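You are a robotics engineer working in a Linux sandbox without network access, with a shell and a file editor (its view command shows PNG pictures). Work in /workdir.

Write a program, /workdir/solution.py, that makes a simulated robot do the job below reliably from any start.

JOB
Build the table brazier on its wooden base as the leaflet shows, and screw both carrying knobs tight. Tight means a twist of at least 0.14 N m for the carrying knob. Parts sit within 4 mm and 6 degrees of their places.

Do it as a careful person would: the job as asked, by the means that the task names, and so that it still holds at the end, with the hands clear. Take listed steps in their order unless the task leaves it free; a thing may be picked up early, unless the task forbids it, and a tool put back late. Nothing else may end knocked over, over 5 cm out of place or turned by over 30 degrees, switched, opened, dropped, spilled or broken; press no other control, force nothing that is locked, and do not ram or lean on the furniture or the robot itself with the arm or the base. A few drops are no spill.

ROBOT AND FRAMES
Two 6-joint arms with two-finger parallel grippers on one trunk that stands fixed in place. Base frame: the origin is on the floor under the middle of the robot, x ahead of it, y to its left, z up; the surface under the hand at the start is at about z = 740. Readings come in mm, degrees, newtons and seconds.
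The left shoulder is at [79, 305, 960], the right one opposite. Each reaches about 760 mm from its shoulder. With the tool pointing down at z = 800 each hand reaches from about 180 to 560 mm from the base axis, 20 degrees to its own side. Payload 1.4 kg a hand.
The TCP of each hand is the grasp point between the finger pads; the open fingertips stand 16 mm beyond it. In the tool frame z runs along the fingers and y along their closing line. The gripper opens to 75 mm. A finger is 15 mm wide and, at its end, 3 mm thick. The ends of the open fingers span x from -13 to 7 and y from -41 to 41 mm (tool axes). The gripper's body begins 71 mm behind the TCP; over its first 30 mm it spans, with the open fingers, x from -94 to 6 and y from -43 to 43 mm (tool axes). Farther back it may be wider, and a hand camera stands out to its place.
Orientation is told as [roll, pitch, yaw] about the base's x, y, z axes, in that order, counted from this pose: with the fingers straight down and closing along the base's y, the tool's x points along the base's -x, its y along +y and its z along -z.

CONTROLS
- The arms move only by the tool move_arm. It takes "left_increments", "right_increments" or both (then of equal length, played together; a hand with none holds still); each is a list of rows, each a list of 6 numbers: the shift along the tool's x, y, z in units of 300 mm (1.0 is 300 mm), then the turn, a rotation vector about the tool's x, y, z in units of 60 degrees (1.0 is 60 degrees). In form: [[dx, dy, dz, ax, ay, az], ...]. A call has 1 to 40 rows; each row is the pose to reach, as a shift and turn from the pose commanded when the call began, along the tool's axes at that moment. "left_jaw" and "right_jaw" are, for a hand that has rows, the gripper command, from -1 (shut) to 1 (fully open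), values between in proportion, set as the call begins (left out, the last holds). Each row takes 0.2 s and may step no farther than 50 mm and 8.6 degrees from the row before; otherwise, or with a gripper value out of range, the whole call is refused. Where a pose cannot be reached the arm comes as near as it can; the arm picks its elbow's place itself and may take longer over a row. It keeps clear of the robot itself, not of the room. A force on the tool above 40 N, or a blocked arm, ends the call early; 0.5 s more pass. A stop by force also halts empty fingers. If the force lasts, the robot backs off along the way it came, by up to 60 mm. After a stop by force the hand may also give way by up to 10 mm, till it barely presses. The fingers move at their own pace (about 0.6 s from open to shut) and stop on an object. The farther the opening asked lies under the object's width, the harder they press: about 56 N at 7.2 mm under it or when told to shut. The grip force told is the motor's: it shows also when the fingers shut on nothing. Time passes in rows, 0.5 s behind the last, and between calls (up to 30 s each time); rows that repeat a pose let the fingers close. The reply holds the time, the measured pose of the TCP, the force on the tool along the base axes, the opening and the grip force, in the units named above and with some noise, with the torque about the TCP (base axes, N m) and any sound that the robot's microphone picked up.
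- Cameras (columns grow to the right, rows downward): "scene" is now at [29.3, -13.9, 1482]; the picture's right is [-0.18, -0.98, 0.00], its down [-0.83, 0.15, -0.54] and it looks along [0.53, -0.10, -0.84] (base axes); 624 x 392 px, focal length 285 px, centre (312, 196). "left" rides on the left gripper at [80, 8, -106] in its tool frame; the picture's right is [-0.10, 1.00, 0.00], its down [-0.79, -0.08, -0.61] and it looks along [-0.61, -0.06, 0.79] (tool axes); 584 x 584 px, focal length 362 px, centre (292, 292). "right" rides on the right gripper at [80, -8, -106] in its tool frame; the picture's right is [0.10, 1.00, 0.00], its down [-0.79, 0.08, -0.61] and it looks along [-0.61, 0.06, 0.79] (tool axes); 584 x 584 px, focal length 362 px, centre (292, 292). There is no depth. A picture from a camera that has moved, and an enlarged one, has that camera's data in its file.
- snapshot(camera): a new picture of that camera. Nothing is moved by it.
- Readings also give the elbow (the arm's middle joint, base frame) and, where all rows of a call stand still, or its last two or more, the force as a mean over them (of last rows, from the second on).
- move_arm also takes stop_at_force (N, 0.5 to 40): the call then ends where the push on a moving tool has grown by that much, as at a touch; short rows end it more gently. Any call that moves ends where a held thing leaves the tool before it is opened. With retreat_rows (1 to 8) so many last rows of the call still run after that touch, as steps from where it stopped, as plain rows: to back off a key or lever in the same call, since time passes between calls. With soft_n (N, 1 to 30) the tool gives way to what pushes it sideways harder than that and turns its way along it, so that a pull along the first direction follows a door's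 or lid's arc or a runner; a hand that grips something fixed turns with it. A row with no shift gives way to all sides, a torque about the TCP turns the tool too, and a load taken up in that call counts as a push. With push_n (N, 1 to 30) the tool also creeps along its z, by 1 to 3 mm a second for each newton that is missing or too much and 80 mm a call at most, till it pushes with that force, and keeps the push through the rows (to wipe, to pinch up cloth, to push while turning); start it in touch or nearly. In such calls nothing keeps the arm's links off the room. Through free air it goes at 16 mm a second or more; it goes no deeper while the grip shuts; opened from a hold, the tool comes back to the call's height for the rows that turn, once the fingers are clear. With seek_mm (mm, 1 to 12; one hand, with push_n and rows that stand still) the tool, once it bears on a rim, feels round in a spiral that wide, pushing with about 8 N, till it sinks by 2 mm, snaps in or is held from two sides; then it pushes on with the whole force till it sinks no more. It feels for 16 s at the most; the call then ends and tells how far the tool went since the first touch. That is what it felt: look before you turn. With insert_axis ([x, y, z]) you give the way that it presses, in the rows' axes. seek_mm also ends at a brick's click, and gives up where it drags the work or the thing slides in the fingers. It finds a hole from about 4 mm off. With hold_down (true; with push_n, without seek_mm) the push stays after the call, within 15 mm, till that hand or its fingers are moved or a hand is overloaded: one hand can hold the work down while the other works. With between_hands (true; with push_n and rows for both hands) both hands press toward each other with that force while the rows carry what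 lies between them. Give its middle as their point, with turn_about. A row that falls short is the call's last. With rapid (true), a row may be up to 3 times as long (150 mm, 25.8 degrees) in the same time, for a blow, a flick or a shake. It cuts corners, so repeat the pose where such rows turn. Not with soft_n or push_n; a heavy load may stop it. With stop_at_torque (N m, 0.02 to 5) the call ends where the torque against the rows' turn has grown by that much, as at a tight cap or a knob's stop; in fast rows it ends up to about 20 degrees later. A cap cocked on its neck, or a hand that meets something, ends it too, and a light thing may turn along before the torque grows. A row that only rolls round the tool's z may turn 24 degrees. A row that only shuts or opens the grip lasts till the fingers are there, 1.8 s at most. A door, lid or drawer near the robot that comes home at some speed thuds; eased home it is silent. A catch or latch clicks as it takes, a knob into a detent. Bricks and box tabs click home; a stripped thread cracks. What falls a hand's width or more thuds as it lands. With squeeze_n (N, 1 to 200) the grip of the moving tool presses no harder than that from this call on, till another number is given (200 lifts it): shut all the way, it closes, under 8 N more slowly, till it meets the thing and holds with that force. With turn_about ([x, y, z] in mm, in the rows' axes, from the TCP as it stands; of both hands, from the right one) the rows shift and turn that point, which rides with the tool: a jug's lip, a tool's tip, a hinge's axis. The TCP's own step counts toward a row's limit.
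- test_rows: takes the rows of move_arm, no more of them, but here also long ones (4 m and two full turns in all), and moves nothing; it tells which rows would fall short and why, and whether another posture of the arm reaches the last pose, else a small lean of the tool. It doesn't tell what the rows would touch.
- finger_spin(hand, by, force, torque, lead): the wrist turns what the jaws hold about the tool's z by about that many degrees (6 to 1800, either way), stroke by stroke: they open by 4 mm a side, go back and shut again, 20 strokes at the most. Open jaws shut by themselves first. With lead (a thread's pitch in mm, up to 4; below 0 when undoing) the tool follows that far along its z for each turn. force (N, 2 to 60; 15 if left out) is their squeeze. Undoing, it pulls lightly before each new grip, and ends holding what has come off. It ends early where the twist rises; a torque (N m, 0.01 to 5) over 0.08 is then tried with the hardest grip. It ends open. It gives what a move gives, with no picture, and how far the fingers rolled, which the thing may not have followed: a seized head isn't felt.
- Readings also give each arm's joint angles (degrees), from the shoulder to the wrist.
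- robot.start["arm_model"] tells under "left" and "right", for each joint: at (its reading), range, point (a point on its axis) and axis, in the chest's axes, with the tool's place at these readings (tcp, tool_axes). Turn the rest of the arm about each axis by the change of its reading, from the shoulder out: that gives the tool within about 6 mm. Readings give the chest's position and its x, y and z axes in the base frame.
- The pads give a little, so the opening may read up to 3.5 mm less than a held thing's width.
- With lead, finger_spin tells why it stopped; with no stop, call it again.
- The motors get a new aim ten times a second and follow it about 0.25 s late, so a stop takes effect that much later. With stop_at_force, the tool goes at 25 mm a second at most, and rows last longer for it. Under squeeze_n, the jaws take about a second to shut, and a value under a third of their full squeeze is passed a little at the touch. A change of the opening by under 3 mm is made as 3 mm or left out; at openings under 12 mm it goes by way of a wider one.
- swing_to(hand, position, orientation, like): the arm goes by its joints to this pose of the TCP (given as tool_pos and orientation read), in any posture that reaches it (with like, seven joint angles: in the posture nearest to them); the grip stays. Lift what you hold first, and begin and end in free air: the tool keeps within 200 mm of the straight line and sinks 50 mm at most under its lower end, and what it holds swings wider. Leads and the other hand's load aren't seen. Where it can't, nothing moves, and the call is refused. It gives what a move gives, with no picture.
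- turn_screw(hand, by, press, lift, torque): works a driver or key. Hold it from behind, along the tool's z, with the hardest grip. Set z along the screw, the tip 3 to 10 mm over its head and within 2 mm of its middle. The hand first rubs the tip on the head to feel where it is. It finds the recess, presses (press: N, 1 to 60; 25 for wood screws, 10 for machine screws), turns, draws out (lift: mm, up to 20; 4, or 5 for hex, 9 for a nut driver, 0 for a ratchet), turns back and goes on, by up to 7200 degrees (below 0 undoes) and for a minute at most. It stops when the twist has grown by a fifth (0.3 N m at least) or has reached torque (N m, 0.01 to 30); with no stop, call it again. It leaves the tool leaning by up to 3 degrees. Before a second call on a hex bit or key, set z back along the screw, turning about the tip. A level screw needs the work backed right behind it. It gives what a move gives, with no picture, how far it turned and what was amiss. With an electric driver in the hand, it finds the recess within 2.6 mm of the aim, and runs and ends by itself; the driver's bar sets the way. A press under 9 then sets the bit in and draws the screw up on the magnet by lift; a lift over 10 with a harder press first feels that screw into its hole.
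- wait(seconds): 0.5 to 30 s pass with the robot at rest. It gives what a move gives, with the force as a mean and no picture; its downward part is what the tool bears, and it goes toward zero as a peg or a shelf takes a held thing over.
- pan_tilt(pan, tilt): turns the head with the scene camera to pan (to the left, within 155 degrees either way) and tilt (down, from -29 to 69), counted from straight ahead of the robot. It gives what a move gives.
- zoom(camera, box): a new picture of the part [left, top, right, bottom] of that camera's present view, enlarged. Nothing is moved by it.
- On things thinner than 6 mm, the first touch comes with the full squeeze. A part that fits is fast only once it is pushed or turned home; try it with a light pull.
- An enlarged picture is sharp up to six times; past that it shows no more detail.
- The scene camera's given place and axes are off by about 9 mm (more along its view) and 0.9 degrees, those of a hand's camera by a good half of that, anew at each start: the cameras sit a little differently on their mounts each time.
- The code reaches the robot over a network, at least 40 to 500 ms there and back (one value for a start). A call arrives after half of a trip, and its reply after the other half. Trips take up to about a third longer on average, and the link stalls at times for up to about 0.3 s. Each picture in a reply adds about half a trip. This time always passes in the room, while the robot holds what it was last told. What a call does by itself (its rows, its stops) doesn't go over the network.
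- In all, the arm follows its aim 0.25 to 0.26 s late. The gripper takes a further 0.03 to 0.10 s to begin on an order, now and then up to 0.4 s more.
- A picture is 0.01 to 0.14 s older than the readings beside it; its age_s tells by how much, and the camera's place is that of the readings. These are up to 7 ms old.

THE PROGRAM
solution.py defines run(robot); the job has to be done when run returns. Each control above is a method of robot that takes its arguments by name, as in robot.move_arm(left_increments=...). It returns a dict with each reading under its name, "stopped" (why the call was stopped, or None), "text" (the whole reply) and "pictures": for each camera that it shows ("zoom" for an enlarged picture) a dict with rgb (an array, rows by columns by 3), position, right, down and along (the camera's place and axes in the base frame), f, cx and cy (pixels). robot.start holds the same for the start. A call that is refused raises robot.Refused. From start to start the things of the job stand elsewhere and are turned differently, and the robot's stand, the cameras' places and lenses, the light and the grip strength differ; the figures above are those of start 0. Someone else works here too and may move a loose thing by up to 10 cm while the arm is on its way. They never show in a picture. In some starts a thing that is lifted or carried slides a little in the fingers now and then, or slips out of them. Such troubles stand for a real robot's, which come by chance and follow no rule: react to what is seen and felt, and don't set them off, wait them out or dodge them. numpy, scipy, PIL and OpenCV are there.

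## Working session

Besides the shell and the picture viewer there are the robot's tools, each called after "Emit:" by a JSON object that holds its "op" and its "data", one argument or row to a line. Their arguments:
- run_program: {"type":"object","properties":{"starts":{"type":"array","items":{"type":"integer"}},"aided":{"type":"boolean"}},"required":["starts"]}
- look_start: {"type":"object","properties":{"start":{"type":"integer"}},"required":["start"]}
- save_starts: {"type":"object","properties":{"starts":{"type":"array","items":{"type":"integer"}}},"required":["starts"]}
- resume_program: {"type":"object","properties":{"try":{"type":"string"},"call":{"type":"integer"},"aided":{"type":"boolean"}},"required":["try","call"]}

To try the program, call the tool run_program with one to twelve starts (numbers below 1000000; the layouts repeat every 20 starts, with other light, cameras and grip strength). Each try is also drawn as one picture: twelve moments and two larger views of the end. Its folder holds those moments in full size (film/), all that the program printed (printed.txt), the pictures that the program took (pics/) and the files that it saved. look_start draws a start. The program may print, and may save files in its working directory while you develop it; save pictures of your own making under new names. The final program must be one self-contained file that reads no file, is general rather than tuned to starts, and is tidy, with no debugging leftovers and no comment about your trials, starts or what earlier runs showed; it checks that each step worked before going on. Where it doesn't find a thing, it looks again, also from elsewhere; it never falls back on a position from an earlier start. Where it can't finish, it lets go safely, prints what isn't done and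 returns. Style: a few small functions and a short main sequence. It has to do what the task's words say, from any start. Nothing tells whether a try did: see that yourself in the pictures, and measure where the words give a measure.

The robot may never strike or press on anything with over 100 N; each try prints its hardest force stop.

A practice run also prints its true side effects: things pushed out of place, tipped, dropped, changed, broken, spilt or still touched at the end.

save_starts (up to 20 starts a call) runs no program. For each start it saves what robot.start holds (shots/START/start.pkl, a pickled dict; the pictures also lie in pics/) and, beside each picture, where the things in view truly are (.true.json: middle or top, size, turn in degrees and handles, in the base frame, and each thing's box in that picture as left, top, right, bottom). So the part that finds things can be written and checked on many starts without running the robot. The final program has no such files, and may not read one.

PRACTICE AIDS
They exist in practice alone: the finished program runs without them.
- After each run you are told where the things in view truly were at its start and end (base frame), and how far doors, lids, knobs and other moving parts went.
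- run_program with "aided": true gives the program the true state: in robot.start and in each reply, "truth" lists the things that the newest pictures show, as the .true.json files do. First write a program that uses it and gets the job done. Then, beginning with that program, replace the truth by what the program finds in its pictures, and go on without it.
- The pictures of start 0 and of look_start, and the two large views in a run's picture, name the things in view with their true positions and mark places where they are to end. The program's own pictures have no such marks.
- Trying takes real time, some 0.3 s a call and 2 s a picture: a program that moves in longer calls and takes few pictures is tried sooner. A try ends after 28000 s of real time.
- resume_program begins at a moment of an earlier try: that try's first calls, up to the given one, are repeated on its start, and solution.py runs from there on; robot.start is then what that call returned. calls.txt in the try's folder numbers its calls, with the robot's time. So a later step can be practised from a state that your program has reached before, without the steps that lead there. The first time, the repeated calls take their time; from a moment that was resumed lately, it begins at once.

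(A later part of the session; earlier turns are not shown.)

```bash
cd /workdir && head -c 9000 runs/045_start116/calls.txt
```

```text
1 1.7 s move_arm
2 3.2 s move_arm
3 3.3 s snapshot
4 5.5 s move_arm
5 5.7 s snapshot
6 7.5 s move_arm
7 7.6 s snapshot
8 9.4 s move_arm
9 9.6 s snapshot
10 11.1 s move_arm
11 12.6 s move_arm
12 12.7 s snapshot
13 14.9 s move_arm
14 15.1 s snapshot
15 17.1 s move_arm
16 17.2 s snapshot
17 19.2 s move_arm
18 19.4 s snapshot
19 20.7 s pan_tilt
20 20.9 s snapshot
21 21.5 s zoom
22 22.7 s zoom
23 24.1 s zoom
24 25.2 s zoom
25 26.1 s zoom
26 27.0 s zoom
27 27.8 s zoom
28 28.4 s zoom
29 29.5 s zoom
30 36.5 s move_arm
31 36.6 s snapshot
32 43.4 s move_arm
33 43.6 s snapshot
34 52.8 s move_arm
35 53.0 s snapshot
36 61.3 s move_arm
37 61.5 s snapshot
38 69.4 s move_arm
39 74.5 s move_arm
40 74.6 s snapshot
41 81.0 s move_arm
42 81.2 s snapshot
43 90.0 s move_arm
44 90.1 s snapshot
45 98.1 s move_arm
46 98.2 s snapshot
47 104.6 s move_arm
48 107.3 s move_arm
49 114.5 s move_arm
50 114.7 s snapshot
51 116.6 s move_arm
52 116.8 s snapshot
53 118.7 s move_arm
54 119.8 s move_arm
55 120.6 s move_arm
56 121.5 s move_arm
57 122.9 s move_arm
58 124.5 s move_arm
59 126.4 s move_arm
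60 127.2 s move_arm
61 133.6 s move_arm
62 133.7 s snapshot
63 135.3 s move_arm
64 136.2 s move_arm
65 137.0 s move_arm
66 138.5 s move_arm
67 139.5 s move_arm
68 141.2 s move_arm
69 143.0 s move_arm
70 143.2 s snapshot
71 148.1 s move_arm
72 149.8 s move_arm
73 155.6 s move_arm
74 155.8 s snapshot
75 157.8 s move_arm
76 157.9 s snapshot
77 159.8 s move_arm
78 160.9 s move_arm
79 162.3 s move_arm
80 164.0 s move_arm
81 166.0 s move_arm
82 166.9 s move_arm
83 169.6 s move_arm
84 169.7 s snapshot
85 171.3 s move_arm
86 172.2 s move_arm
87 173.6 s move_arm
88 174.7 s move_arm
89 176.3 s move_arm
90 177.9 s move_arm
91 178.1 s snapshot
92 184.1 s move_arm
93 185.7 s move_arm
94 193.2 s move_arm
95 193.3 s snapshot
96 195.3 s move_arm
97 195.4 s snapshot
98 197.6 s move_arm
99 198.6 s move_arm
100 199.4 s move_arm
101 200.9 s move_arm
102 202.6 s move_arm
103 204.6 s move_arm
104 205.5 s move_arm
105 211.6 s move_arm
106 211.7 s snapshot
107 213.4 s move_arm
108 214.3 s move_arm
109 215.7 s move_arm
110 216.8 s move_arm
111 218.4 s move_arm
112 220.3 s move_arm
113 220.4 s snapshot
114 222.3 s move_arm
115 229.2 s move_arm
116 229.4 s snapshot
117 231.3 s move_arm
118 233.0 s move_arm
119 233.8 s move_arm
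120 235.5 s move_arm
121 237.1 s move_arm
122 243.6 s move_arm
123 243.7 s snapshot
124 245.7 s move_arm
125 246.6 s move_arm
126 247.4 s move_arm
127 249.1 s move_arm
128 249.9 s move_arm
129 251.7 s move_arm
130 255.2 s move_arm
131 256.9 s move_arm
132 257.7 s move_arm
133 258.8 s move_arm
134 260.0 s move_arm
135 261.1 s move_arm
136 263.1 s move_arm
137 264.6 s move_arm
138 265.8 s move_arm
139 267.1 s move_arm
140 268.8 s move_arm
141 270.5 s move_arm
142 270.6 s snapshot
143 273.0 s move_arm
144 274.6 s move_arm
145 274.8 s snapshot
146 282.3 s move_arm
147 283.9 s move_arm
148 287.6 s move_arm
149 287.7 s snapshot
150 289.6 s move_arm
151 289.8 s snapshot
152 291.7 s move_arm
153 292.8 s move_arm
154 293.6 s move_arm
155 295.3 s move_arm
156 296.9 s move_arm
157 299.0 s move_arm
158 305.9 s move_arm
159 306.0 s snapshot
160 307.9 s move_arm
161 308.8 s move_arm
162 309.6 s move_arm
163 310.5 s move_arm
164 310.6 s snapshot
165 312.5 s move_arm
166 313.3 s move_arm
167 315.0 s move_arm
168 316.8 s move_arm
169 318.5 s move_arm
170 320.7 s move_arm
171 321.6 s move_arm
172 321.7 s snapshot
173 323.6 s move_arm
174 325.0 s move_arm
175 326.6 s move_arm
176 328.1 s move_arm
177 329.9 s move_arm
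178 330.1 s snapshot
179 331.9 s move_arm
180 332.8 s move_arm
181 333.6 s move_arm
182 334.4 s move_arm
183 335.9 s move_arm
184 337.6 s move_arm
185 339.0 s move_arm
186 340.5 s move_arm
187 341.5 s move_arm
188 343.2 s move_arm
189 344.8 s move_arm
190 346.5 s move_arm
191 346.6 s snapshot
192 349.1 s move_arm
193 354.6 s move_arm
194 354.7 s snapshot
195 356.7 s move_arm
196 356.8 s snapshot
197 358.7 s move_arm
198 359.8 s move_arm
199 361.2 s move_arm
200 362.1 s move_arm
201 362.9 s move_arm
202 364.6 s move_arm
203 366.4 s move_arm
204 367.3 s move_arm
205 373.0 s move_arm
206 373.2 s snapshot
207 375.2 s move_arm
208 376.1 s move_arm
209 377.2 s move_arm
210 378.0 s move_arm
211 378.9 s move_arm
212 379.8 s move_arm
213 379.9 s snapshot
214 381.9 s move_arm
215 382.8 s move_arm
216 384.4 s move_arm
217 386.3 s move_arm
218 388.0 s move_arm
219 390.2 s move_arm
220 391.1 s move_arm
221 391.2 s snapshot
222 393.3 s move_arm
223 394.1 s move_arm
224 395.6 s move_arm
225 397.2 s move_arm
226 398.7 s move_arm
227 400.1 s move_arm
228 402.4 s move_arm
229 402.5 s snapshot
230 404.6 s move_arm
231 405.4 s move_arm
232 406.3 s move_arm
233 407.1 s move_arm
234 408.6 s move_arm
235 410.2 s move_arm
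236 411.9 s move_arm
237 413.4 s move_arm
238 414.4 s move_arm
239 416.1 s move_arm
240 417.9 s move_arm
241 419.6 s move_arm
242 419.7 s snapshot
243 426.9 s move_arm
244 428.5 s move_arm
245 433.2 s move_arm
246 433.3 s snapshot
247 435.2 s move_arm
248 435.4 s snapshot
249 437.3 s move_arm
250 438.4 s move_arm
251 439.8 s move_arm
252 441.5 s move_arm
253 443.5 s move_arm
254 444.4 s move_arm
255 451.3 s move_arm
256 451.4 s snapshot
257 453.4 s move_arm
258 454.3 s move_arm
259 455.1 s move_arm
260 456.0 s move_arm
261 456.8 s move_arm
262 457.0 s snapshot
263 459.0 s move_arm
264 459.9 s move_arm
265 460.7 s move_arm
266 462.4 s move_arm
267 464.2 s move_arm
268 465.9 s move_arm
269 466.9 s move_arm
270 468.4 s move_arm
271 470.0 s move_arm
272 471.7 s move_arm
273 471.8 s snapshot
274 474.5 s move_arm
275 483.2 s move_arm
276 486.5 s move_arm
277 486.6 s snapshot
278 488.6 s move_arm
279 488.8 s snapshot
280 490.7 s move_arm
281 491.8 s move_arm
282 492.6 s move_arm
283 493.5 s move_arm
284 495.1 s move_arm
285 496.0 s move_arm
286 497.6 s move_arm
287 499.5 s move_arm
288 500.4 s move_arm
289 509.2 s move_arm
290 511.9 s move_arm
291 512.0 s snapshot
292 514.1 s move_arm
293 514.9 s move_arm
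294 515.8 s move_arm
295 516.6 s move_arm
296 516.8 s snapshot
297 518.7 s move_arm
298 519.6 s move_arm
299 520.4 s move_arm
300 521.3 s move_arm
301 522.1 s move_arm
302 523.8 s move_arm
303 525.6 s move_arm
304 527.3 s move_arm
305 528.3 s move_arm
306 529.8 s move_arm
307 531.4 s move_arm
308 533.1 s move_arm
309 533.2 s snapshot
310 540.8 s move_arm
311 542.2 s move_arm
312 547.9 s move_arm
313 548.0 s snapshot
314 550.7 s move_arm
315 550.8 s snapshot
316 553.5 s move_arm
317 554.6 s move_arm
318 555.4 s move_arm
319 557.0 s move_arm
320 558.7 s move_arm
321 560.5 s move_arm
322 561.4 s move_arm
323 562.3 s move_arm
324 563.1 s move_arm
325 571.9 s move_arm
326 572.9 s move_arm
327 573.1 s snapshot
328 575.2 s move_arm
329 576.0 s move_arm
330 576.9 s move_arm
331 577.7 s move_arm
332 577.9 s snapshot
333 579.8 s move_arm
334 580.7 s move_arm
335 581.5 s move_arm
336 582.4 s move_arm
337 583.2 s move_arm
338 584.1 s move_arm
339 585.7 s move_arm
340 587.4 s move_arm
341 589.0 s move_arm
342 589.9 s swing_to
343 591.6 s move_arm
344 593.2 s move_arm
345 595.1 s move_arm
346 595.2 s snapshot
347 597.7 s move_arm
348 604.4 s move_arm
349 604.5 s snapshot
350 607.0 s move_arm
351 607.1 s snapshot
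352 610.0 s move_arm
353 611.1 s move_arm
354 612.0 s move_arm
355 613.4 s move_arm
356 615.1 s move_arm
357 617.1 s move_arm
358 618.0 s move_arm
359 618.8 s move_arm
360 625.1 s move_arm
361 625.2 s snapshot
362 627.2 s move_arm
363 628.0 s move_arm
364 628.9 s move_arm
365 629.7 s move_arm
366 630.5 s move_arm
367 630.7 s snapshot
368 632.8 s move_arm
369 633.7 s move_arm
370 634.5 s move_arm
371 635.4 s move_arm
372 637.0 s move_arm
373 638.7 s move_arm
374 640.5 s move_arm
375 641.5 s move_arm
376 643.2 s move_arm
377 645.0 s move_arm
378 647.2 s move_arm
379 647.4 s snapshot
380 650.0 s move_arm
381 657.9 s move_arm
382 658.0 s snapshot
383 660.5 s move_arm
384 660.6 s snapshot
385 663.6 s move_arm
386 664.6 s move_arm
387 665.5 s move_arm
388 667.0 s move_arm
389 667.8 s move_arm
390 669.5 s move_arm
391 671.3 s move_arm
392 672.1 s move_arm
393 673.0 s move_arm
394 673.9 s move_arm
395 678.6 s move_arm
396 678.7 s snapshot
397 680.8 s move_arm
398 681.7 s move_arm
399 682.5 s move_arm
400 682.7 s snapshot
401 684.8 s move_arm
402 686.5 s move_arm
403 688.1 s move_arm
404 689.8 s move_arm
405 691.4 s move_arm
406 693.1 s move_arm
407 694.7 s move_arm
408 696.4 s move_arm
409 698.0 s move_arm
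410 699.7 s move_arm
411 700.7 s move_arm
412 702.4 s move_arm
413 704.2 s move_arm
414 706.1 s move_arm
415 706.2 s snapshot
416 709.0 s move_arm
417 717.7 s move_arm
418 718.8 s move_arm
419 718.9 s snapshot
420 721.4 s move_arm
421 721.6 s snapshot
422 724.4 s move_arm
423 725.5 s move_arm
424 726.3 s move_arm
425 727.8 s move_arm
426 728.6 s move_arm
427 729.5 s move_arm
428 730.3 s move_arm
429 732.0 s move_arm
430 734.0 s move_arm
431 734.9 s move_arm
432 735.9 s move_arm
433 736.8 s move_arm
434 737.6 s swing_to
435 746.5 s move_arm
436 748.7 s move_arm
437 748.8 s snapshot
438 751.1 s move_arm
4
```

View /workdir/solution.py

```text
     1	"""Builds the table brazier: firebricks, end plates, side plates, grill bars, carrying knobs.
     2	
     3	Things are found by colour in the head camera's picture and then measured by fitting a model
     4	of their edges to the pictures. The same fits calibrate the arms and the cameras. The base and
     5	the racks are slid into reach where the hands cannot work on them; the racks are slid back.
     6	
     7	Lengths are in mm, angles in degrees, poses are 4 x 4 matrices. A part's own x runs along its
     8	length, its y across the faces that are gripped and its z upward.
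     9	"""
    10	from contextlib import suppress
    11	from itertools import product
    12	
    13	import cv2
    14	import numpy as np
    15	from numpy.linalg import norm
    16	from scipy.ndimage import maximum_filter1d
    17	from scipy.spatial import ConvexHull
    18	from scipy.spatial.transform import Rotation
    19	
    20	TABLE = 740.0
    21	
    22	
    23	class Trouble(Exception):
    24	    """A step did not come out as it should."""
    25	
    26	
    27	# ---------------------------------------------------------------- poses
    28	
    29	def pose(position, axes=np.eye(3)):
    30	    T = np.eye(4)
    31	    T[:3, :3], T[:3, 3] = axes, position
    32	    return T
    33	
    34	
    35	def shift(x=0.0, y=0.0, z=0.0):
    36	    return pose((x, y, z))
    37	
    38	
    39	def turn(axis, angle):
    40	    i, j = {"x": (1, 2), "y": (2, 0), "z": (0, 1)}[axis]
    41	    T = np.eye(4)
    42	    T[i, i] = T[j, j] = np.cos(np.radians(angle))
    43	    T[j, i] = np.sin(np.radians(angle))
    44	    T[i, j] = -T[j, i]
    45	    return T
    46	
    47	
    48	def inv(T):
    49	    return pose(-T[:3, :3].T @ T[:3, 3], T[:3, :3].T)
    50	
    51	
    52	def move(T, points):
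    53	    return np.asarray(points, float) @ T[:3, :3].T + T[:3, 3]
    54	
    55	
    56	def twist(x):
    57	    """The pose of a shift x[:3] and a rotation vector x[3:]."""
    58	    return pose(x[:3], Rotation.from_rotvec(x[3:], degrees=True).as_matrix())
    59	
    60	
    61	def between(A, B):
    62	    """The twist that leads from pose A to pose B, in A's axes."""
    63	    D = inv(A) @ B
    64	    return np.r_[D[:3, 3], Rotation.from_matrix(D[:3, :3]).as_rotvec(degrees=True)]
    65	
    66	
    67	def steps(A, B, length, angle=7.0):
    68	    """Poses on the straight way from A to B, without A."""
    69	    x = between(A, B)
    70	    n = int(max(norm(x[:3]) / length, norm(x[3:]) / angle)) + 1
    71	    return [A @ twist(x * k / n) for k in range(1, n + 1)]
    72	
    73	
    74	def on_table(x, y, yaw):
    75	    return shift(x, y, TABLE) @ turn("z", yaw)
    76	
    77	
    78	def yaw_of(T):
    79	    return np.degrees(np.arctan2(T[1, 0], T[0, 0]))
    80	
    81	
    82	def lean_of(T):
    83	    return np.degrees(np.arccos(np.clip(T[2, 2], -1, 1)))
    84	
    85	
    86	def spread(*deviations):
    87	    return np.diag(np.square(deviations, dtype=float))
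    88	
    89	
    90	def slope(function, n):
    91	    """Derivative at zero of a function from n numbers to a pose."""
    92	    T = function(np.zeros(n))
    93	    return np.array([between(T, function(e * 1e-3)) * 1e3 for e in np.eye(n)]).T
    94	
    95	
    96	# ---------------------------------------------------------------- kinematics
    97	
    98	DOWN = turn("y", 180)
    99	LINKS = np.array([264.0, 252.25, 74.0])
   100	WRIST_TO_TCP = np.array([44.0, 0.0, 166.33])
   101	JOINT_LOW = np.array([-135, -80, 23, -70, -80, -117])
   102	JOINT_HIGH = np.array([135, 112, 155, 100, 80, 117])
   103	TRUNK_CORNER = 175, 890  # the hands have to stay ahead of this x or above this z
   104	
   105	
   106	def hub(side):
   107	    return np.array([60.0, 300.0 * side, 960.0])
   108	
   109	
   110	def joint_places(side, q):
   111	    """Where the shoulder, the elbow and the two wrist joints are."""
   112	    lean = np.radians(np.cumsum(q[1:4]))
   113	    out, up = (np.r_[0, np.cumsum(LINKS * f(lean))] for f in (np.sin, np.cos))
   114	    return hub(side) + move(turn("z", q[0]), np.c_[20 + out, 0 * out, up])
   115	
   116	
   117	def forward(side, q):
   118	    wrist = turn("z", q[0]) @ turn("y", sum(q[1:4])) @ turn("x", q[4]) @ turn("z", q[5])
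   119	    return pose(joint_places(side, q)[-1]) @ wrist @ pose(WRIST_TO_TCP)
   120	
   121	
   122	def joints(side, T):
   123	    """Joint angles for a tool pose; out of reach, the elbow comes out straight."""
   124	    w = move(T, -WRIST_TO_TCP) - hub(side)
   125	    swing = np.degrees(np.arctan2(w[1], w[0]))
   126	    R = turn("z", -swing) @ T
   127	    pitch = np.arctan2(R[0, 2], R[2, 2]) % (2 * np.pi)
   128	    u, v = norm(w[:2]) - 20 - LINKS[2] * np.sin(pitch), w[2] - LINKS[2] * np.cos(pitch)
   129	    bend = np.arccos(np.clip((u * u + v * v - LINKS[:2] @ LINKS[:2]) / (2 * LINKS[:2].prod()), -1, 1))
   130	    lift = np.arctan2(u, v) - np.arctan2(LINKS[1] * np.sin(bend), LINKS[0] + LINKS[1] * np.cos(bend))
   131	    rest = [lift, bend, pitch - lift - bend, -np.arcsin(np.clip(R[1, 2], -1, 1)), np.arctan2(R[1, 0], R[1, 1])]
   132	    return np.r_[swing, np.degrees(rest)]
   133	
   134	
   135	# ---------------------------------------------------------------- models of the things
   136	
   137	PLAIN, WOOD, STEEL, GREEN, DARK = (0, 0, 0), (0, 1, 0), (0, -1, 0), (0, 0, 1), (-1, 0, 0)
   138	YELLOW, BROWN = (0, 0.9, 0.4), (-0.7, 0.7, 0)
   139	EDGE_SAMPLE = np.dtype([(name, float, 3) for name in ("at", "along", "face1", "face2", "tint")] + [("weight", float)])
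   140	
   141	
   142	class Shape:
   143	    """Convex solids with samples along their edges. A tint tells how a solid differs from its
   144	    background in brightness, warmth and greenness."""
   145	
   146	    def __init__(self, solids, planes, edges):
   147	        self.solids, self.planes, self.edges = solids, planes, edges
   148	
   149	    def inside(self, points, own=-1):
   150	        return np.any([((points @ h[:, :3].T + h[:, 3]).max(1) < -1e-3) & (own != k)
   151	                       for k, h in enumerate(self.planes)], 0)
   152	
   153	    def hides(self, eye, points):
   154	        hidden = np.zeros(len(points), bool)
   155	        for h in self.planes:
   156	            a, b = h[:, :3] @ eye + h[:, 3] + 0.15, points @ h[:, :3].T + h[:, 3] + 0.15
   157	            k = np.flatnonzero(~((a > 0) & (b > 0)).any(1))
   158	            t = a / np.where(np.abs(a - b[k]) < 1e-9, 1e-9, a - b[k])
   159	            hidden[k] |= np.where(a > 0, t, 0).max(1) < np.where(b[k] > 0, t, 1).min(1)
   160	        return hidden
   161	
   162	    def placed(self, T):
   163	        edges = self.edges.copy()
   164	        edges["at"] = move(T, edges["at"])
   165	        for name in ("along", "face1", "face2"):
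   166	            edges[name] = edges[name] @ T[:3, :3].T
   167	        return Shape([move(T, s) for s in self.solids], [h @ inv(T) for h in self.planes], edges)
   168	
   169	    def untinted(self):
   170	        edges = self.edges.copy()
   171	        edges["tint"] = 0
   172	        return Shape(self.solids, self.planes, edges)
   173	
   174	    def __add__(self, other):
   175	        return Shape(self.solids + other.solids, self.planes + other.planes, np.r_[self.edges, other.edges])
   176	
   177	
   178	def shape_of(*groups, spacing=3.0):
   179	    """A shape from (tint, solids) groups, without the edges where solids merge."""
   180	    solids, planes, rows, owner = [], [], [], []
   181	    for tint, corners in ((tint, corners) for tint, group in groups for corners in group):
   182	        hull = ConvexHull(corners)
   183	        for i, m in product(range(len(hull.simplices)), range(3)):
   184	            j = hull.neighbors[i, m]
   185	            faces = hull.equations[[i, j], :3]
   186	            if j > i and faces[0] @ faces[1] < 0.9999:
   187	                a, b = corners[np.delete(hull.simplices[i], m)]
   188	                length = norm(b - a)
   189	                n = max(1, round(length / spacing))
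   190	                rows += [(a + (k + 0.5) / n * (b - a), (b - a) / length, *faces, tint, length / n / spacing)
   191	                         for k in range(n)]
   192	                owner += [len(solids)] * n
   193	        solids.append(corners)
   194	        planes.append(np.unique(hull.equations.round(5), axis=0))
   195	    shape = Shape(solids, planes, np.array(rows, EDGE_SAMPLE))
   196	    at, face1, face2, owner = shape.edges["at"], shape.edges["face1"], shape.edges["face2"], np.array(owner)
   197	    merged = shape.inside(at + 0.1 * (face1 + face2))
   198	    for a, b in ((face1, face2), (face2, face1)):
   199	        beyond = b - a * (a * b).sum(1)[:, None]
   200	        beyond = at + 0.4 * beyond / norm(beyond, axis=1)[:, None]
   201	        merged |= shape.inside(beyond - 0.1 * a, owner) & ~shape.inside(beyond + 0.1 * a, owner)
   202	    return Shape(solids, planes, shape.edges[~merged])
   203	
   204	
   205	def box(xs, ys, zs):
   206	    return np.array(list(product(xs, ys, zs)), float)
   207	
   208	
   209	def block(x, y, bottom, top):
   210	    return box((-x, x), (-y, y), (bottom, top))
   211	
   212	
   213	def lathe(*profile, n=24):
   214	    angles = np.arange(n) * 2 * np.pi / n
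   215	    return np.array([[r * np.cos(a), r * np.sin(a), z] for r, z in profile for a in angles])
   216	
   217	
   218	def tooth(x0, x1, root, tip, cut0, cut1, cut_height, half=1.5):
   219	    """A piece of plate from x0 to x1 whose corners at the tip are cut off."""
   220	    shoulder = tip - np.sign(tip - root) * cut_height
   221	    corners = [(x0, root), (x1, root), (x1, shoulder), (x1 - cut1, tip), (x0 + cut0, tip), (x0, shoulder)]
   222	    return np.array([[x, y, z] for x, z in corners for y in (-half, half)], float)
   223	
   224	
   225	def mirrored(solids, xs=(1, -1), ys=(1, -1)):
   226	    return [s * (x, y, 1) for s in solids for x in xs for y in ys]
   227	
   228	
   229	def base_shape():
   230	    ways = np.array([w for w in product((0, 1, 2.4), repeat=3) if w.count(1) and sum(w) < 3.5])
   231	    corner = (170, 91, 5.6) + 5 * ways / norm(ways, axis=1)[:, None]
   232	    board = np.vstack(mirrored([corner, corner * (1, 1, -1)])) + (0, 0, 10.6)
   233	    holders = [tooth(108, 112, 24, 46, 2.3, 0, 4, 45), tooth(100, 104, 24, 46, 0, 2.3, 4, 45)]
   234	    ridges = [tooth(3, 7, 24, 29, 0, 2, 4, 96)[:, [1, 0, 2]], tooth(63.2, 67.4, 24, 29, 2, 0, 4, 96)[:, [1, 0, 2]],
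   235	              box((-1, 1), (8, 62), (24, 28))]
   236	    lug = tooth(87, 91, 24, 38, 2.5, 0, 5, 6)[:, [1, 0, 2]] + (106, 0, 0)
   237	    stud = lathe((4, 21.2), (4, 31.5), (3, 33.5), n=12) + (150, 0, 0)
   238	    fittings = mirrored(holders + [stud], ys=[1]) + mirrored(ridges, xs=[1]) + mirrored([lug])
   239	    return shape_of((WOOD, [board]), (STEEL, [block(118, 92, 21.2, 24)]), (PLAIN, fittings))
   240	
   241	
   242	def brick_shape():
   243	    return shape_of((YELLOW, [block(48.5, 27, 0, 22)]))
   244	
   245	
   246	def end_plate_shape():
   247	    teeth = [tooth(23 * k - 5.9, 23 * k + 5.9, 77, 84, 1.2, 1.2, 2.6) for k in range(-2, 3)]
   248	    ends = mirrored([tooth(63.1, 71.8, 77, 84, 1.2, 2, 3), tooth(76.2, 86, 43.5, 84, 2, 0, 4)], ys=[1])
   249	    return shape_of((PLAIN, [block(86, 1.5, 0, 43.5), block(71.8, 1.5, 43.5, 77)] + teeth + ends))
   250	
   251	
   252	def side_plate_shape():
   253	    feet = [tooth(-103.8, 103.8, 34.5, 0, 3.4, 3.4, 3.5)] + mirrored([tooth(108.2, 120, 34.5, 0, 3.4, 0, 3.5)], ys=[1])
   254	    vents = [block(2.5, 1.9, 22, 44) + (25 * k, 0, 0) for k in range(-3, 4)]
   255	    return shape_of((GREEN, [block(120, 1.5, 34.5, 62)] + feet), ((0, 0, -1), vents))
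   256	
   257	
   258	def bar_shape():
   259	    return shape_of((PLAIN, [lathe((5, -120), (5, 120), n=16)[:, [2, 0, 1]]]))
   260	
   261	
   262	def knob_shape():
   263	    return shape_of((BROWN, [lathe((11, 0), (9, 14)), lathe((9, 14), (16, 21), (16, 32), (11.5, 37))]), spacing=1.5)
   264	
   265	
   266	def plate_rack_shape():
   267	    blocks = [box((36, 60), (y + 2 * s, y + 13 * s), (10, 30)) for y in (23, 69) for s in (1, -1)]
   268	    return shape_of((WOOD, [block(70, 92, 0, 10)]), (PLAIN, mirrored(blocks)))
   269	
   270	
   271	def bar_rack_shape():
   272	    return shape_of((WOOD, [block(80, 112, 0, 8)]), (PLAIN, mirrored([box((59, 75), (-112, 112), (8, 26.5))], ys=[1])))
   273	
   274	
   275	FINGER = [(13.5, 6.7, -5.5, 2.75), (-13.7, 7.4, -25.8, 6.9), (-49.6, 8.5, -47.2, 20.5), (-64.5, 6.2, -62, 26)]
   276	GRIPPER_BODY = box((-94, 8), (-75, 75), (-100, -60))
   277	HAND_CAMERA = box((55, 110), (-30, 30), (-140, -88))
   278	
   279	
   280	def finger_solids(width):
   281	    """The fingers in the tool's frame, from their sections (z, front x, back x, thickness)."""
   282	    cuts = [np.array([[x, width / 2 + y, z] for x, y in ((front, 0), (front, thick), (back, 0), (back, 0.8 * thick))])
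   283	            for z, front, back, thick in FINGER]
   284	    return mirrored([np.vstack(cuts[k:k + 2]) for k in range(3)], xs=[1])
   285	
   286	
   287	def hand_points(width):
   288	    """Points all over the open hand, which have to stay clear of things."""
   289	    sections = np.array([(16, 7, -7, 3), (-42, 9, -62, 20), (-53, 9, -94, 26), (-100, 9, -94, 26)])
   290	    levels = np.vstack([np.linspace(a, b, n, endpoint=False) for a, b, n in zip(sections, sections[1:], (9, 4, 2))])
   291	    fingers = [box((front, (front + back) / 2, back), (width / 2, width / 2 + thick), [z])
   292	               for z, front, back, thick in levels]
   293	    return np.vstack(mirrored(fingers, xs=[1]) + [box(range(-94, 9, 17), range(-45, 46, 15), [-66]), HAND_CAMERA])
   294	
   295	
   296	# ---------------------------------------------------------------- fitting a shape to a picture
   297	
   298	EDGE = 3.2
   299	
   300	
[1731 lines total]
```

```bash
cd /workdir && cat src/d_world.py
```

```text
# ---------------------------------------------------------------- what is known of the things

FOUND, CLEARLY_FOUND = 0.33, 0.48  # shares of an outline that have to show in a picture
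ROW_UNITS = (300, 300, 300, 60, 60, 60)


class Body:
    """A thing on the table (no holder), in or on another thing, or in a hand. origin: where it stood
    before it was slid. source: the holder and the place it was taken from. lost: where it came away
    from what held it. fallen: the covariance of its pose, if it lies anyhow."""

    def __init__(self, name, shape, size, bottom=0.0):
        self.name, self.shape, self.holder, self.rel = name, shape, None, np.eye(4)
        self.slot = self.origin = self.source = self.lost = self.fallen = None
        self.half, self.middle = np.array(size) / 2, np.array([0, 0, bottom + size[2] / 2])
        grid = [np.linspace(-h, h, int(h / 12) + 2) for h in self.half[:2]]
        self.points = box(*grid, (-self.half[2], self.half[2])) + self.middle

    def gap(self, T, points):
        """Distance of the points from this body's box, if it stood at T."""
        return (np.abs(move(inv(T), points) - self.middle) - self.half).max(-1)


class World:
    """The things, and a Kalman filter over their places, the joints' offsets and the head camera's error."""

    def __init__(self, robot):
        self.robot, self.bodies = robot, []
        self.x = np.zeros(18)
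        self.cov = spread(*[1.5, 1.5, 1.5, 2, 1.5, 2.5] * 2, 6, 6, 9, 0.6, 0.6, 0.6)
        self.arms = {side: Arm(self, side) for side in (1, -1)}
        self.overview = self.base = self.table = None

    def add(self, body):
        body.slot = np.arange(3) + len(self.x)
        self.x, self.cov = np.r_[self.x, 0, 0, 0], np.pad(self.cov, (0, 3))
        self.bodies.append(body)
        return body

    def put(self, body, T, doubt=5.0):
        """Notes that the body stands on the table near T."""
        body.holder, body.rel, body.fallen = None, np.eye(4), None
        self.x[body.slot] = T[0, 3], T[1, 3], yaw_of(T)
        self.cov[body.slot] = self.cov[:, body.slot] = 0
        self.cov[body.slot, body.slot] = np.square([doubt, doubt, doubt / 2])

    def lay(self, part, T, cov=spread(20, 20, 20, 9, 9, 9)):
        """Notes that the part has come away from what held it and lies anyhow near T."""
        if isinstance(part.holder, Body):
            part.source = part.holder, part.rel
        part.lost = T if part.holder or part.lost is None else part.lost
        self.put(part, T)
        part.rel, part.fallen, part.done = inv(self.pose(part)) @ T, cov, False

    def pose(self, body, x=None):
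        if body.holder is None:
            return on_table(*(self.x if x is None else x)[body.slot]) @ body.rel
        return (body.holder.pose if isinstance(body.holder, Arm) else self.pose(body.holder)) @ body.rel

    def contents(self, holder):
        return [body for body in self.bodies if body.holder is holder]

    def model(self, body, without=None):
        return sum((part.shape.placed(part.rel) for part in self.contents(body) if part is not without), body.shape)

    def scene(self, without):
        shapes = [self.model(body).placed(self.pose(body)) for body in self.contents(None) if body is not without]
        return sum(shapes[1:], shapes[0])

    def gap(self, points, without=()):
        """Distance of the points from everything that is not in a hand."""
        others = [body for body in self.bodies if body not in without and not isinstance(body.holder, Arm)]
        return np.min([body.gap(self.pose(body), points) for body in others], 0)

    def move(self, ways, **jaws):
        """Leads one or both hands through their poses; gives the reason of a stop, if any."""
        commands = {arm: [arm.command_for(T) for T in way] for arm, way in ways.items()}
        rows = {arm.name + "_increments": [(between(arm.command, T) / ROW_UNITS).tolist() for T in way]
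                for arm, way in commands.items()}
        try:
            reply = self.robot.move_arm(**rows, **jaws)
        except self.robot.Refused as refusal:
            return str(refusal)
        for arm, way in commands.items():
            arm.command = way[-1]
            arm.note(reply)
        return reply["stopped"]

    def camera(self, view, x=None):
        x, arm = self.x if x is None else x, view.arm
        if not arm:
            return view.told @ twist(x[12:18])
        return forward(arm.side, joints(arm.side, view.told @ arm.told_mount) + x[arm.slot]) @ inv(arm.mount)

    def hands_away(self, but=()):
        for arm in self.arms.values():
            if arm not in but:
                arm.go_home()

    def head_view(self, reply):
        view = View(*reply["pictures"].values())
        for arm in self.arms.values():
            view.mask = view.covered(arm.solids(), inv(self.camera(view)))
        return view

    def look_over(self, pan=0, tilt=56):
        self.robot.pan_tilt(pan=pan, tilt=tilt)
        self.overview = self.head_view(self.robot.snapshot(camera="scene"))

    def in_sight(self, body, T):
        """Whether the head would see the greater part of a body at T."""
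        view = self.overview
        return view.mask[pixel(view.mask, view.project(move(inv(self.camera(view)) @ T, body.points)))].mean() < 0.4

    def zoom(self, T, radius):
        """An enlarged picture from the head of what lies round T."""
        centre = (inv(self.camera(self.overview)) @ T)[:3, 3]
        size = np.array(self.overview.mask.shape[::-1])
        half = size / 2 * np.clip(self.overview.f * radius / centre[2] / (0.36 * size[0]), 1 / 6, 1)
        middle = np.clip(self.overview.project(centre), half, size - half)
        frame = [round(v) for v in np.r_[middle - half, middle + half]]
        return self.head_view(self.robot.zoom(camera="scene", box=frame))

    def measure(self, view, body, doubt=1.0, without=None, least=FOUND):
        """Fits a body on the table to the picture; gives its pose as seen from there."""
        used = np.r_[view.arm.slot if view.arm else 12 + np.arange(6), body.slot]

        def expected(dx):
            x = self.x.copy()
            x[used] += dx
            return inv(self.camera(view, x)) @ self.pose(body, x)

        before = self.cov.copy()
        before[body.slot, body.slot] += np.square([doubt, doubt, doubt / 3])
        M, H = expected(np.zeros(9)), slope(expected, 9)
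        cov = H @ before[np.ix_(used, used)] @ H.T + spread(0.3, 0.3, 0.5, 0.1, 0.1, 0.1)
        if view.arm:
            tool = view.arm.mount
            play = slope(lambda d: tool @ twist(d) @ inv(tool) @ M, 6)
            cov += play @ spread(1.2, 1.2, 1.2, 0.4, 0.4, 0.4) @ play.T * (4 if view.arm.load else 1)
        mask = view.covered(without.shape.solids, M @ without.rel) if without else view.mask
        fitted, left, share = fit(view, self.model(body, without), M, cov, mask)
        if share < least:
            raise Trouble(f"the {body.name} is not where it was expected")
        gain = before[:, used] @ H.T @ np.linalg.inv(cov)
        self.x, self.cov = self.x + gain @ between(M, fitted), before - gain @ (cov - left) @ gain.T
        return self.camera(view) @ fitted

    def locate(self, view, part, doubt=1.0):
        """The pose of a part on the table, in a rack or on the base, as seen from this view."""
        if part.holder:
            return self.locate_in(view, self.measure(view, part.holder, doubt), part, part.play)
        if part.fallen is None:
            return self.measure(view, part, doubt, least=CLEARLY_FOUND)
        camera = self.camera(view)
        M, _, share = fit(view, part.shape, inv(camera) @ self.pose(part), part.fallen, view.mask)
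        if share < FOUND:
            raise Trouble(f"a fallen {part.name} is not where it was expected")
        self.lay(part, camera @ M, part.fallen)
        return camera @ M

    def locate_in(self, view, T, part, play, least=FOUND):
        """Fits a part that may lie off by `play` in its holder, which is seen at T."""
        holder, camera = part.holder, self.camera(view)
        screen = self.model(holder, without=part).placed(inv(part.rel))
        M, _, share = fit(view, part.shape, inv(camera) @ T @ part.rel, spread(*play), view.mask, screen)
        if share < least:
            self.lay(part, T @ part.rel)
            raise Trouble(f"a {part.name} is not on the {holder.name}")
        part.rel = inv(T) @ camera @ M
        return camera @ M


# ---------------------------------------------------------------- an arm

class Arm:
    """Moves the hand to true poses: joint offsets come from the filter, sag (bias) from the readings.
    adrift: rows have fallen short, so that the robot may count the next ones from another pose than `command`."""

    def __init__(self, world, side):
        self.world, self.side, self.name = world, side, "left" if side > 0 else "right"
        self.slot = np.arange(6) + (0 if side > 0 else 6)
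        self.command, self.calibrated, self.adrift = None, False, False
        self.note(world.robot.start)
        self.mount = self.told_mount = inv(View(world.robot.start["pictures"][self.name]).told) @ self.told
        self.home = shift(250, 480 * side, 950) @ turn("z", 20 * side) @ DOWN

    @property
    def pose(self):
        return forward(self.side, joints(self.side, self.told) + self.world.x[self.slot])

    @property
    def load(self):
        return next(iter(self.world.contents(self)), None)

    def note(self, reply):
        names = {"position": "_tool_pos", "orientation": "_orientation", "like": "_joint angles"}
        self.reading = {key: reply[self.name + name] for key, name in names.items()}
        axes = Rotation.from_euler("xyz", self.reading["orientation"], degrees=True).as_matrix()
        self.told, self.width = pose(self.reading["position"], axes) @ DOWN, reply[self.name + "_width"]
        self.torque = reply[self.name + "_wrist_torque"][2]
        cut_short = bool(reply.get("stopped")) or f"{self.name} hand out of reach" in reply["text"]
        if self.command is None or cut_short:
            self.command, self.bias = self.told, np.zeros(6)
        q = joints(self.side, self.command)
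        at_limit = min(*(q - JOINT_LOW), *(JOINT_HIGH - q)) < -1.5
        self.adrift |= cut_short or at_limit or max(norm(self.bias[:2]), self.bias[2]) > 9

    def angles(self, T):
        return joints(self.side, T) - self.world.x[self.slot]

    def freedom(self, T):
        """Degrees that the tightest joint has left at this pose."""
        q, true = self.angles(T), joints(self.side, T)
        return min((q - JOINT_LOW).min(), (JOINT_HIGH - q).min(), true[2] - JOINT_LOW[2] + 2)

    def drawn_in(self, T):
        """The pose, drawn toward the shoulder as far as is needed to reach it."""
        inward = (hub(self.side) - T[:3, 3]) * (1, 1, 0)
        options = (pose(inward / norm(inward) * d) @ T for d in range(0, 200, 4))
        return next((option for option in options if self.freedom(option) >= 0), T)

    def solids(self):
        places, ball = joint_places(self.side, joints(self.side, self.pose)), block(50, 50, -50, 50)
        hand = finger_solids(self.width) + [block(50, 75, -170, -60) - (44, 0, 0), np.r_[HAND_CAMERA, [(0, 0, -130)]]]
        return [np.r_[a + ball, b + ball] for a, b in zip(places, places[1:])] + [move(self.pose, s) for s in hand]

    def command_for(self, T):
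        return forward(self.side, self.angles(T)) @ twist(self.bias)

    def aim(self, roll=0.0):
        """The true pose that the present command stands for, or the command rolled by some degrees."""
        told = self.command @ turn("z", roll) @ inv(twist(self.bias))
        return forward(self.side, joints(self.side, told) + self.world.x[self.slot])

    def follow(self, poses, opening=None):
        jaw = {} if opening is None else {self.name + "_jaw": opening / 37.5 - 1}
        if stopped := self.world.move({self: poses[:40]}, **jaw):
            raise Trouble(f"the {self.name} arm stopped: {stopped}")
        if poses[40:]:
            self.follow(steps(self.aim(), poses[40], 30) + poses[41:])

    def line(self, T, step=15.0):
        self.follow(steps(self.aim(), T, step) + [T])

    def settle(self, T, tolerance=1.0, points=((0, 0, 0),), step=15.0):
        """Goes to T and corrects until these points of the tool are there."""
        self.line(T, step)
        for _ in range(8):
            error = (move(self.pose, points) - move(T, points)) * (1, 1, 0.5)
            if norm(error, axis=1).max() < tolerance:
                return
            bias = self.bias + 0.7 * between(self.pose, T)
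            self.bias = np.clip(bias, (-20, -20, -28, -5, -5, -5), (20, 20, 14, 5, 5, 5))
            self.follow(steps(self.aim(), T, 30))
        if norm(between(self.pose, T)[:3]) > 7:
            raise Trouble(f"something is in the way of the {self.name} hand")

    def jaws(self, opening):
        self.follow([self.aim()] * 4, opening)

    def roll(self, angles, opening=None):
        self.follow([self.aim(angle) for angle in angles], opening)

    def grips(self, width):
        return max(0.8, width - 4.5) < self.width < width + 2.5

    def travel(self, T):
        """Rises as far as things on the way demand, crosses over and comes down to T."""
        if self.adrift:
            self.relax()
        start, T = self.aim(), self.drawn_in(T)
        q0, q1 = joints(self.side, start), joints(self.side, T)
        n = int(max(np.abs(q1 - q0).sum() / 7, norm(T[:3, 3] - start[:3, 3]) / 22)) + 1
        way = [forward(self.side, q0 + (q1 - q0) * k / n) for k in range(n + 1)]
        points = hand_points(self.width)
        if self.load:
            points = np.r_[points, move(self.load.rel, self.load.points)]
        height = min(start[2, 3], T[2, 3])
        while True:
            raised = [shift(z=max(0, height - W[2, 3])) @ W for W in way]
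            swept = np.vstack([move(W, points) for W in raised])
            if min(self.world.gap(swept).min(), swept[:, 2].min() - TABLE) > 16:
                break
            height += 8
        corners = [start] + [self.drawn_in(W) for W in raised] + [T]
        self.follow([W for A, B in zip(corners, corners[1:]) for W in steps(A, B, 30, 7.5)] + [T])

    def relax(self):
        """Stops pressing on whatever the hand touches."""
        self.bias = np.zeros(6)
        if self.adrift:
            with suppress(self.world.robot.Refused):
                reply = self.world.robot.swing_to(hand=self.name, **self.reading)
                self.command, self.adrift = self.told, False
                return self.note(reply)
        self.line(self.pose)

    def go_home(self):
        if norm(between(self.aim(), self.home)) > 40:
            self.travel(self.home)

    def look(self):
        view = View(*self.world.robot.snapshot(camera=self.name)["pictures"].values(), self)
        self.told = view.told @ self.told_mount
        view.mask = view.covered(finger_solids(self.width) + [GRIPPER_BODY], self.mount)
        return view

    def find_camera(self):
        """Measures where the hand's camera sits from the outline of the fingers."""
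        cov = spread(5, 5, 6, 0.35, 0.35, 0.35)
        for opening in (75, 45, 20, 60):
            self.jaws(opening)
            view = View(*self.world.robot.snapshot(camera=self.name)["pictures"].values(), self)
            mask = view.covered([GRIPPER_BODY], self.mount, 10)
            M, left, share = fit(view, shape_of((DARK, finger_solids(self.width)), spacing=2), self.mount, cov, mask)
            if share > FOUND:
                self.mount, cov = M, left + spread(0.3, 0.3, 0.3, 0.01, 0.01, 0.01)
```

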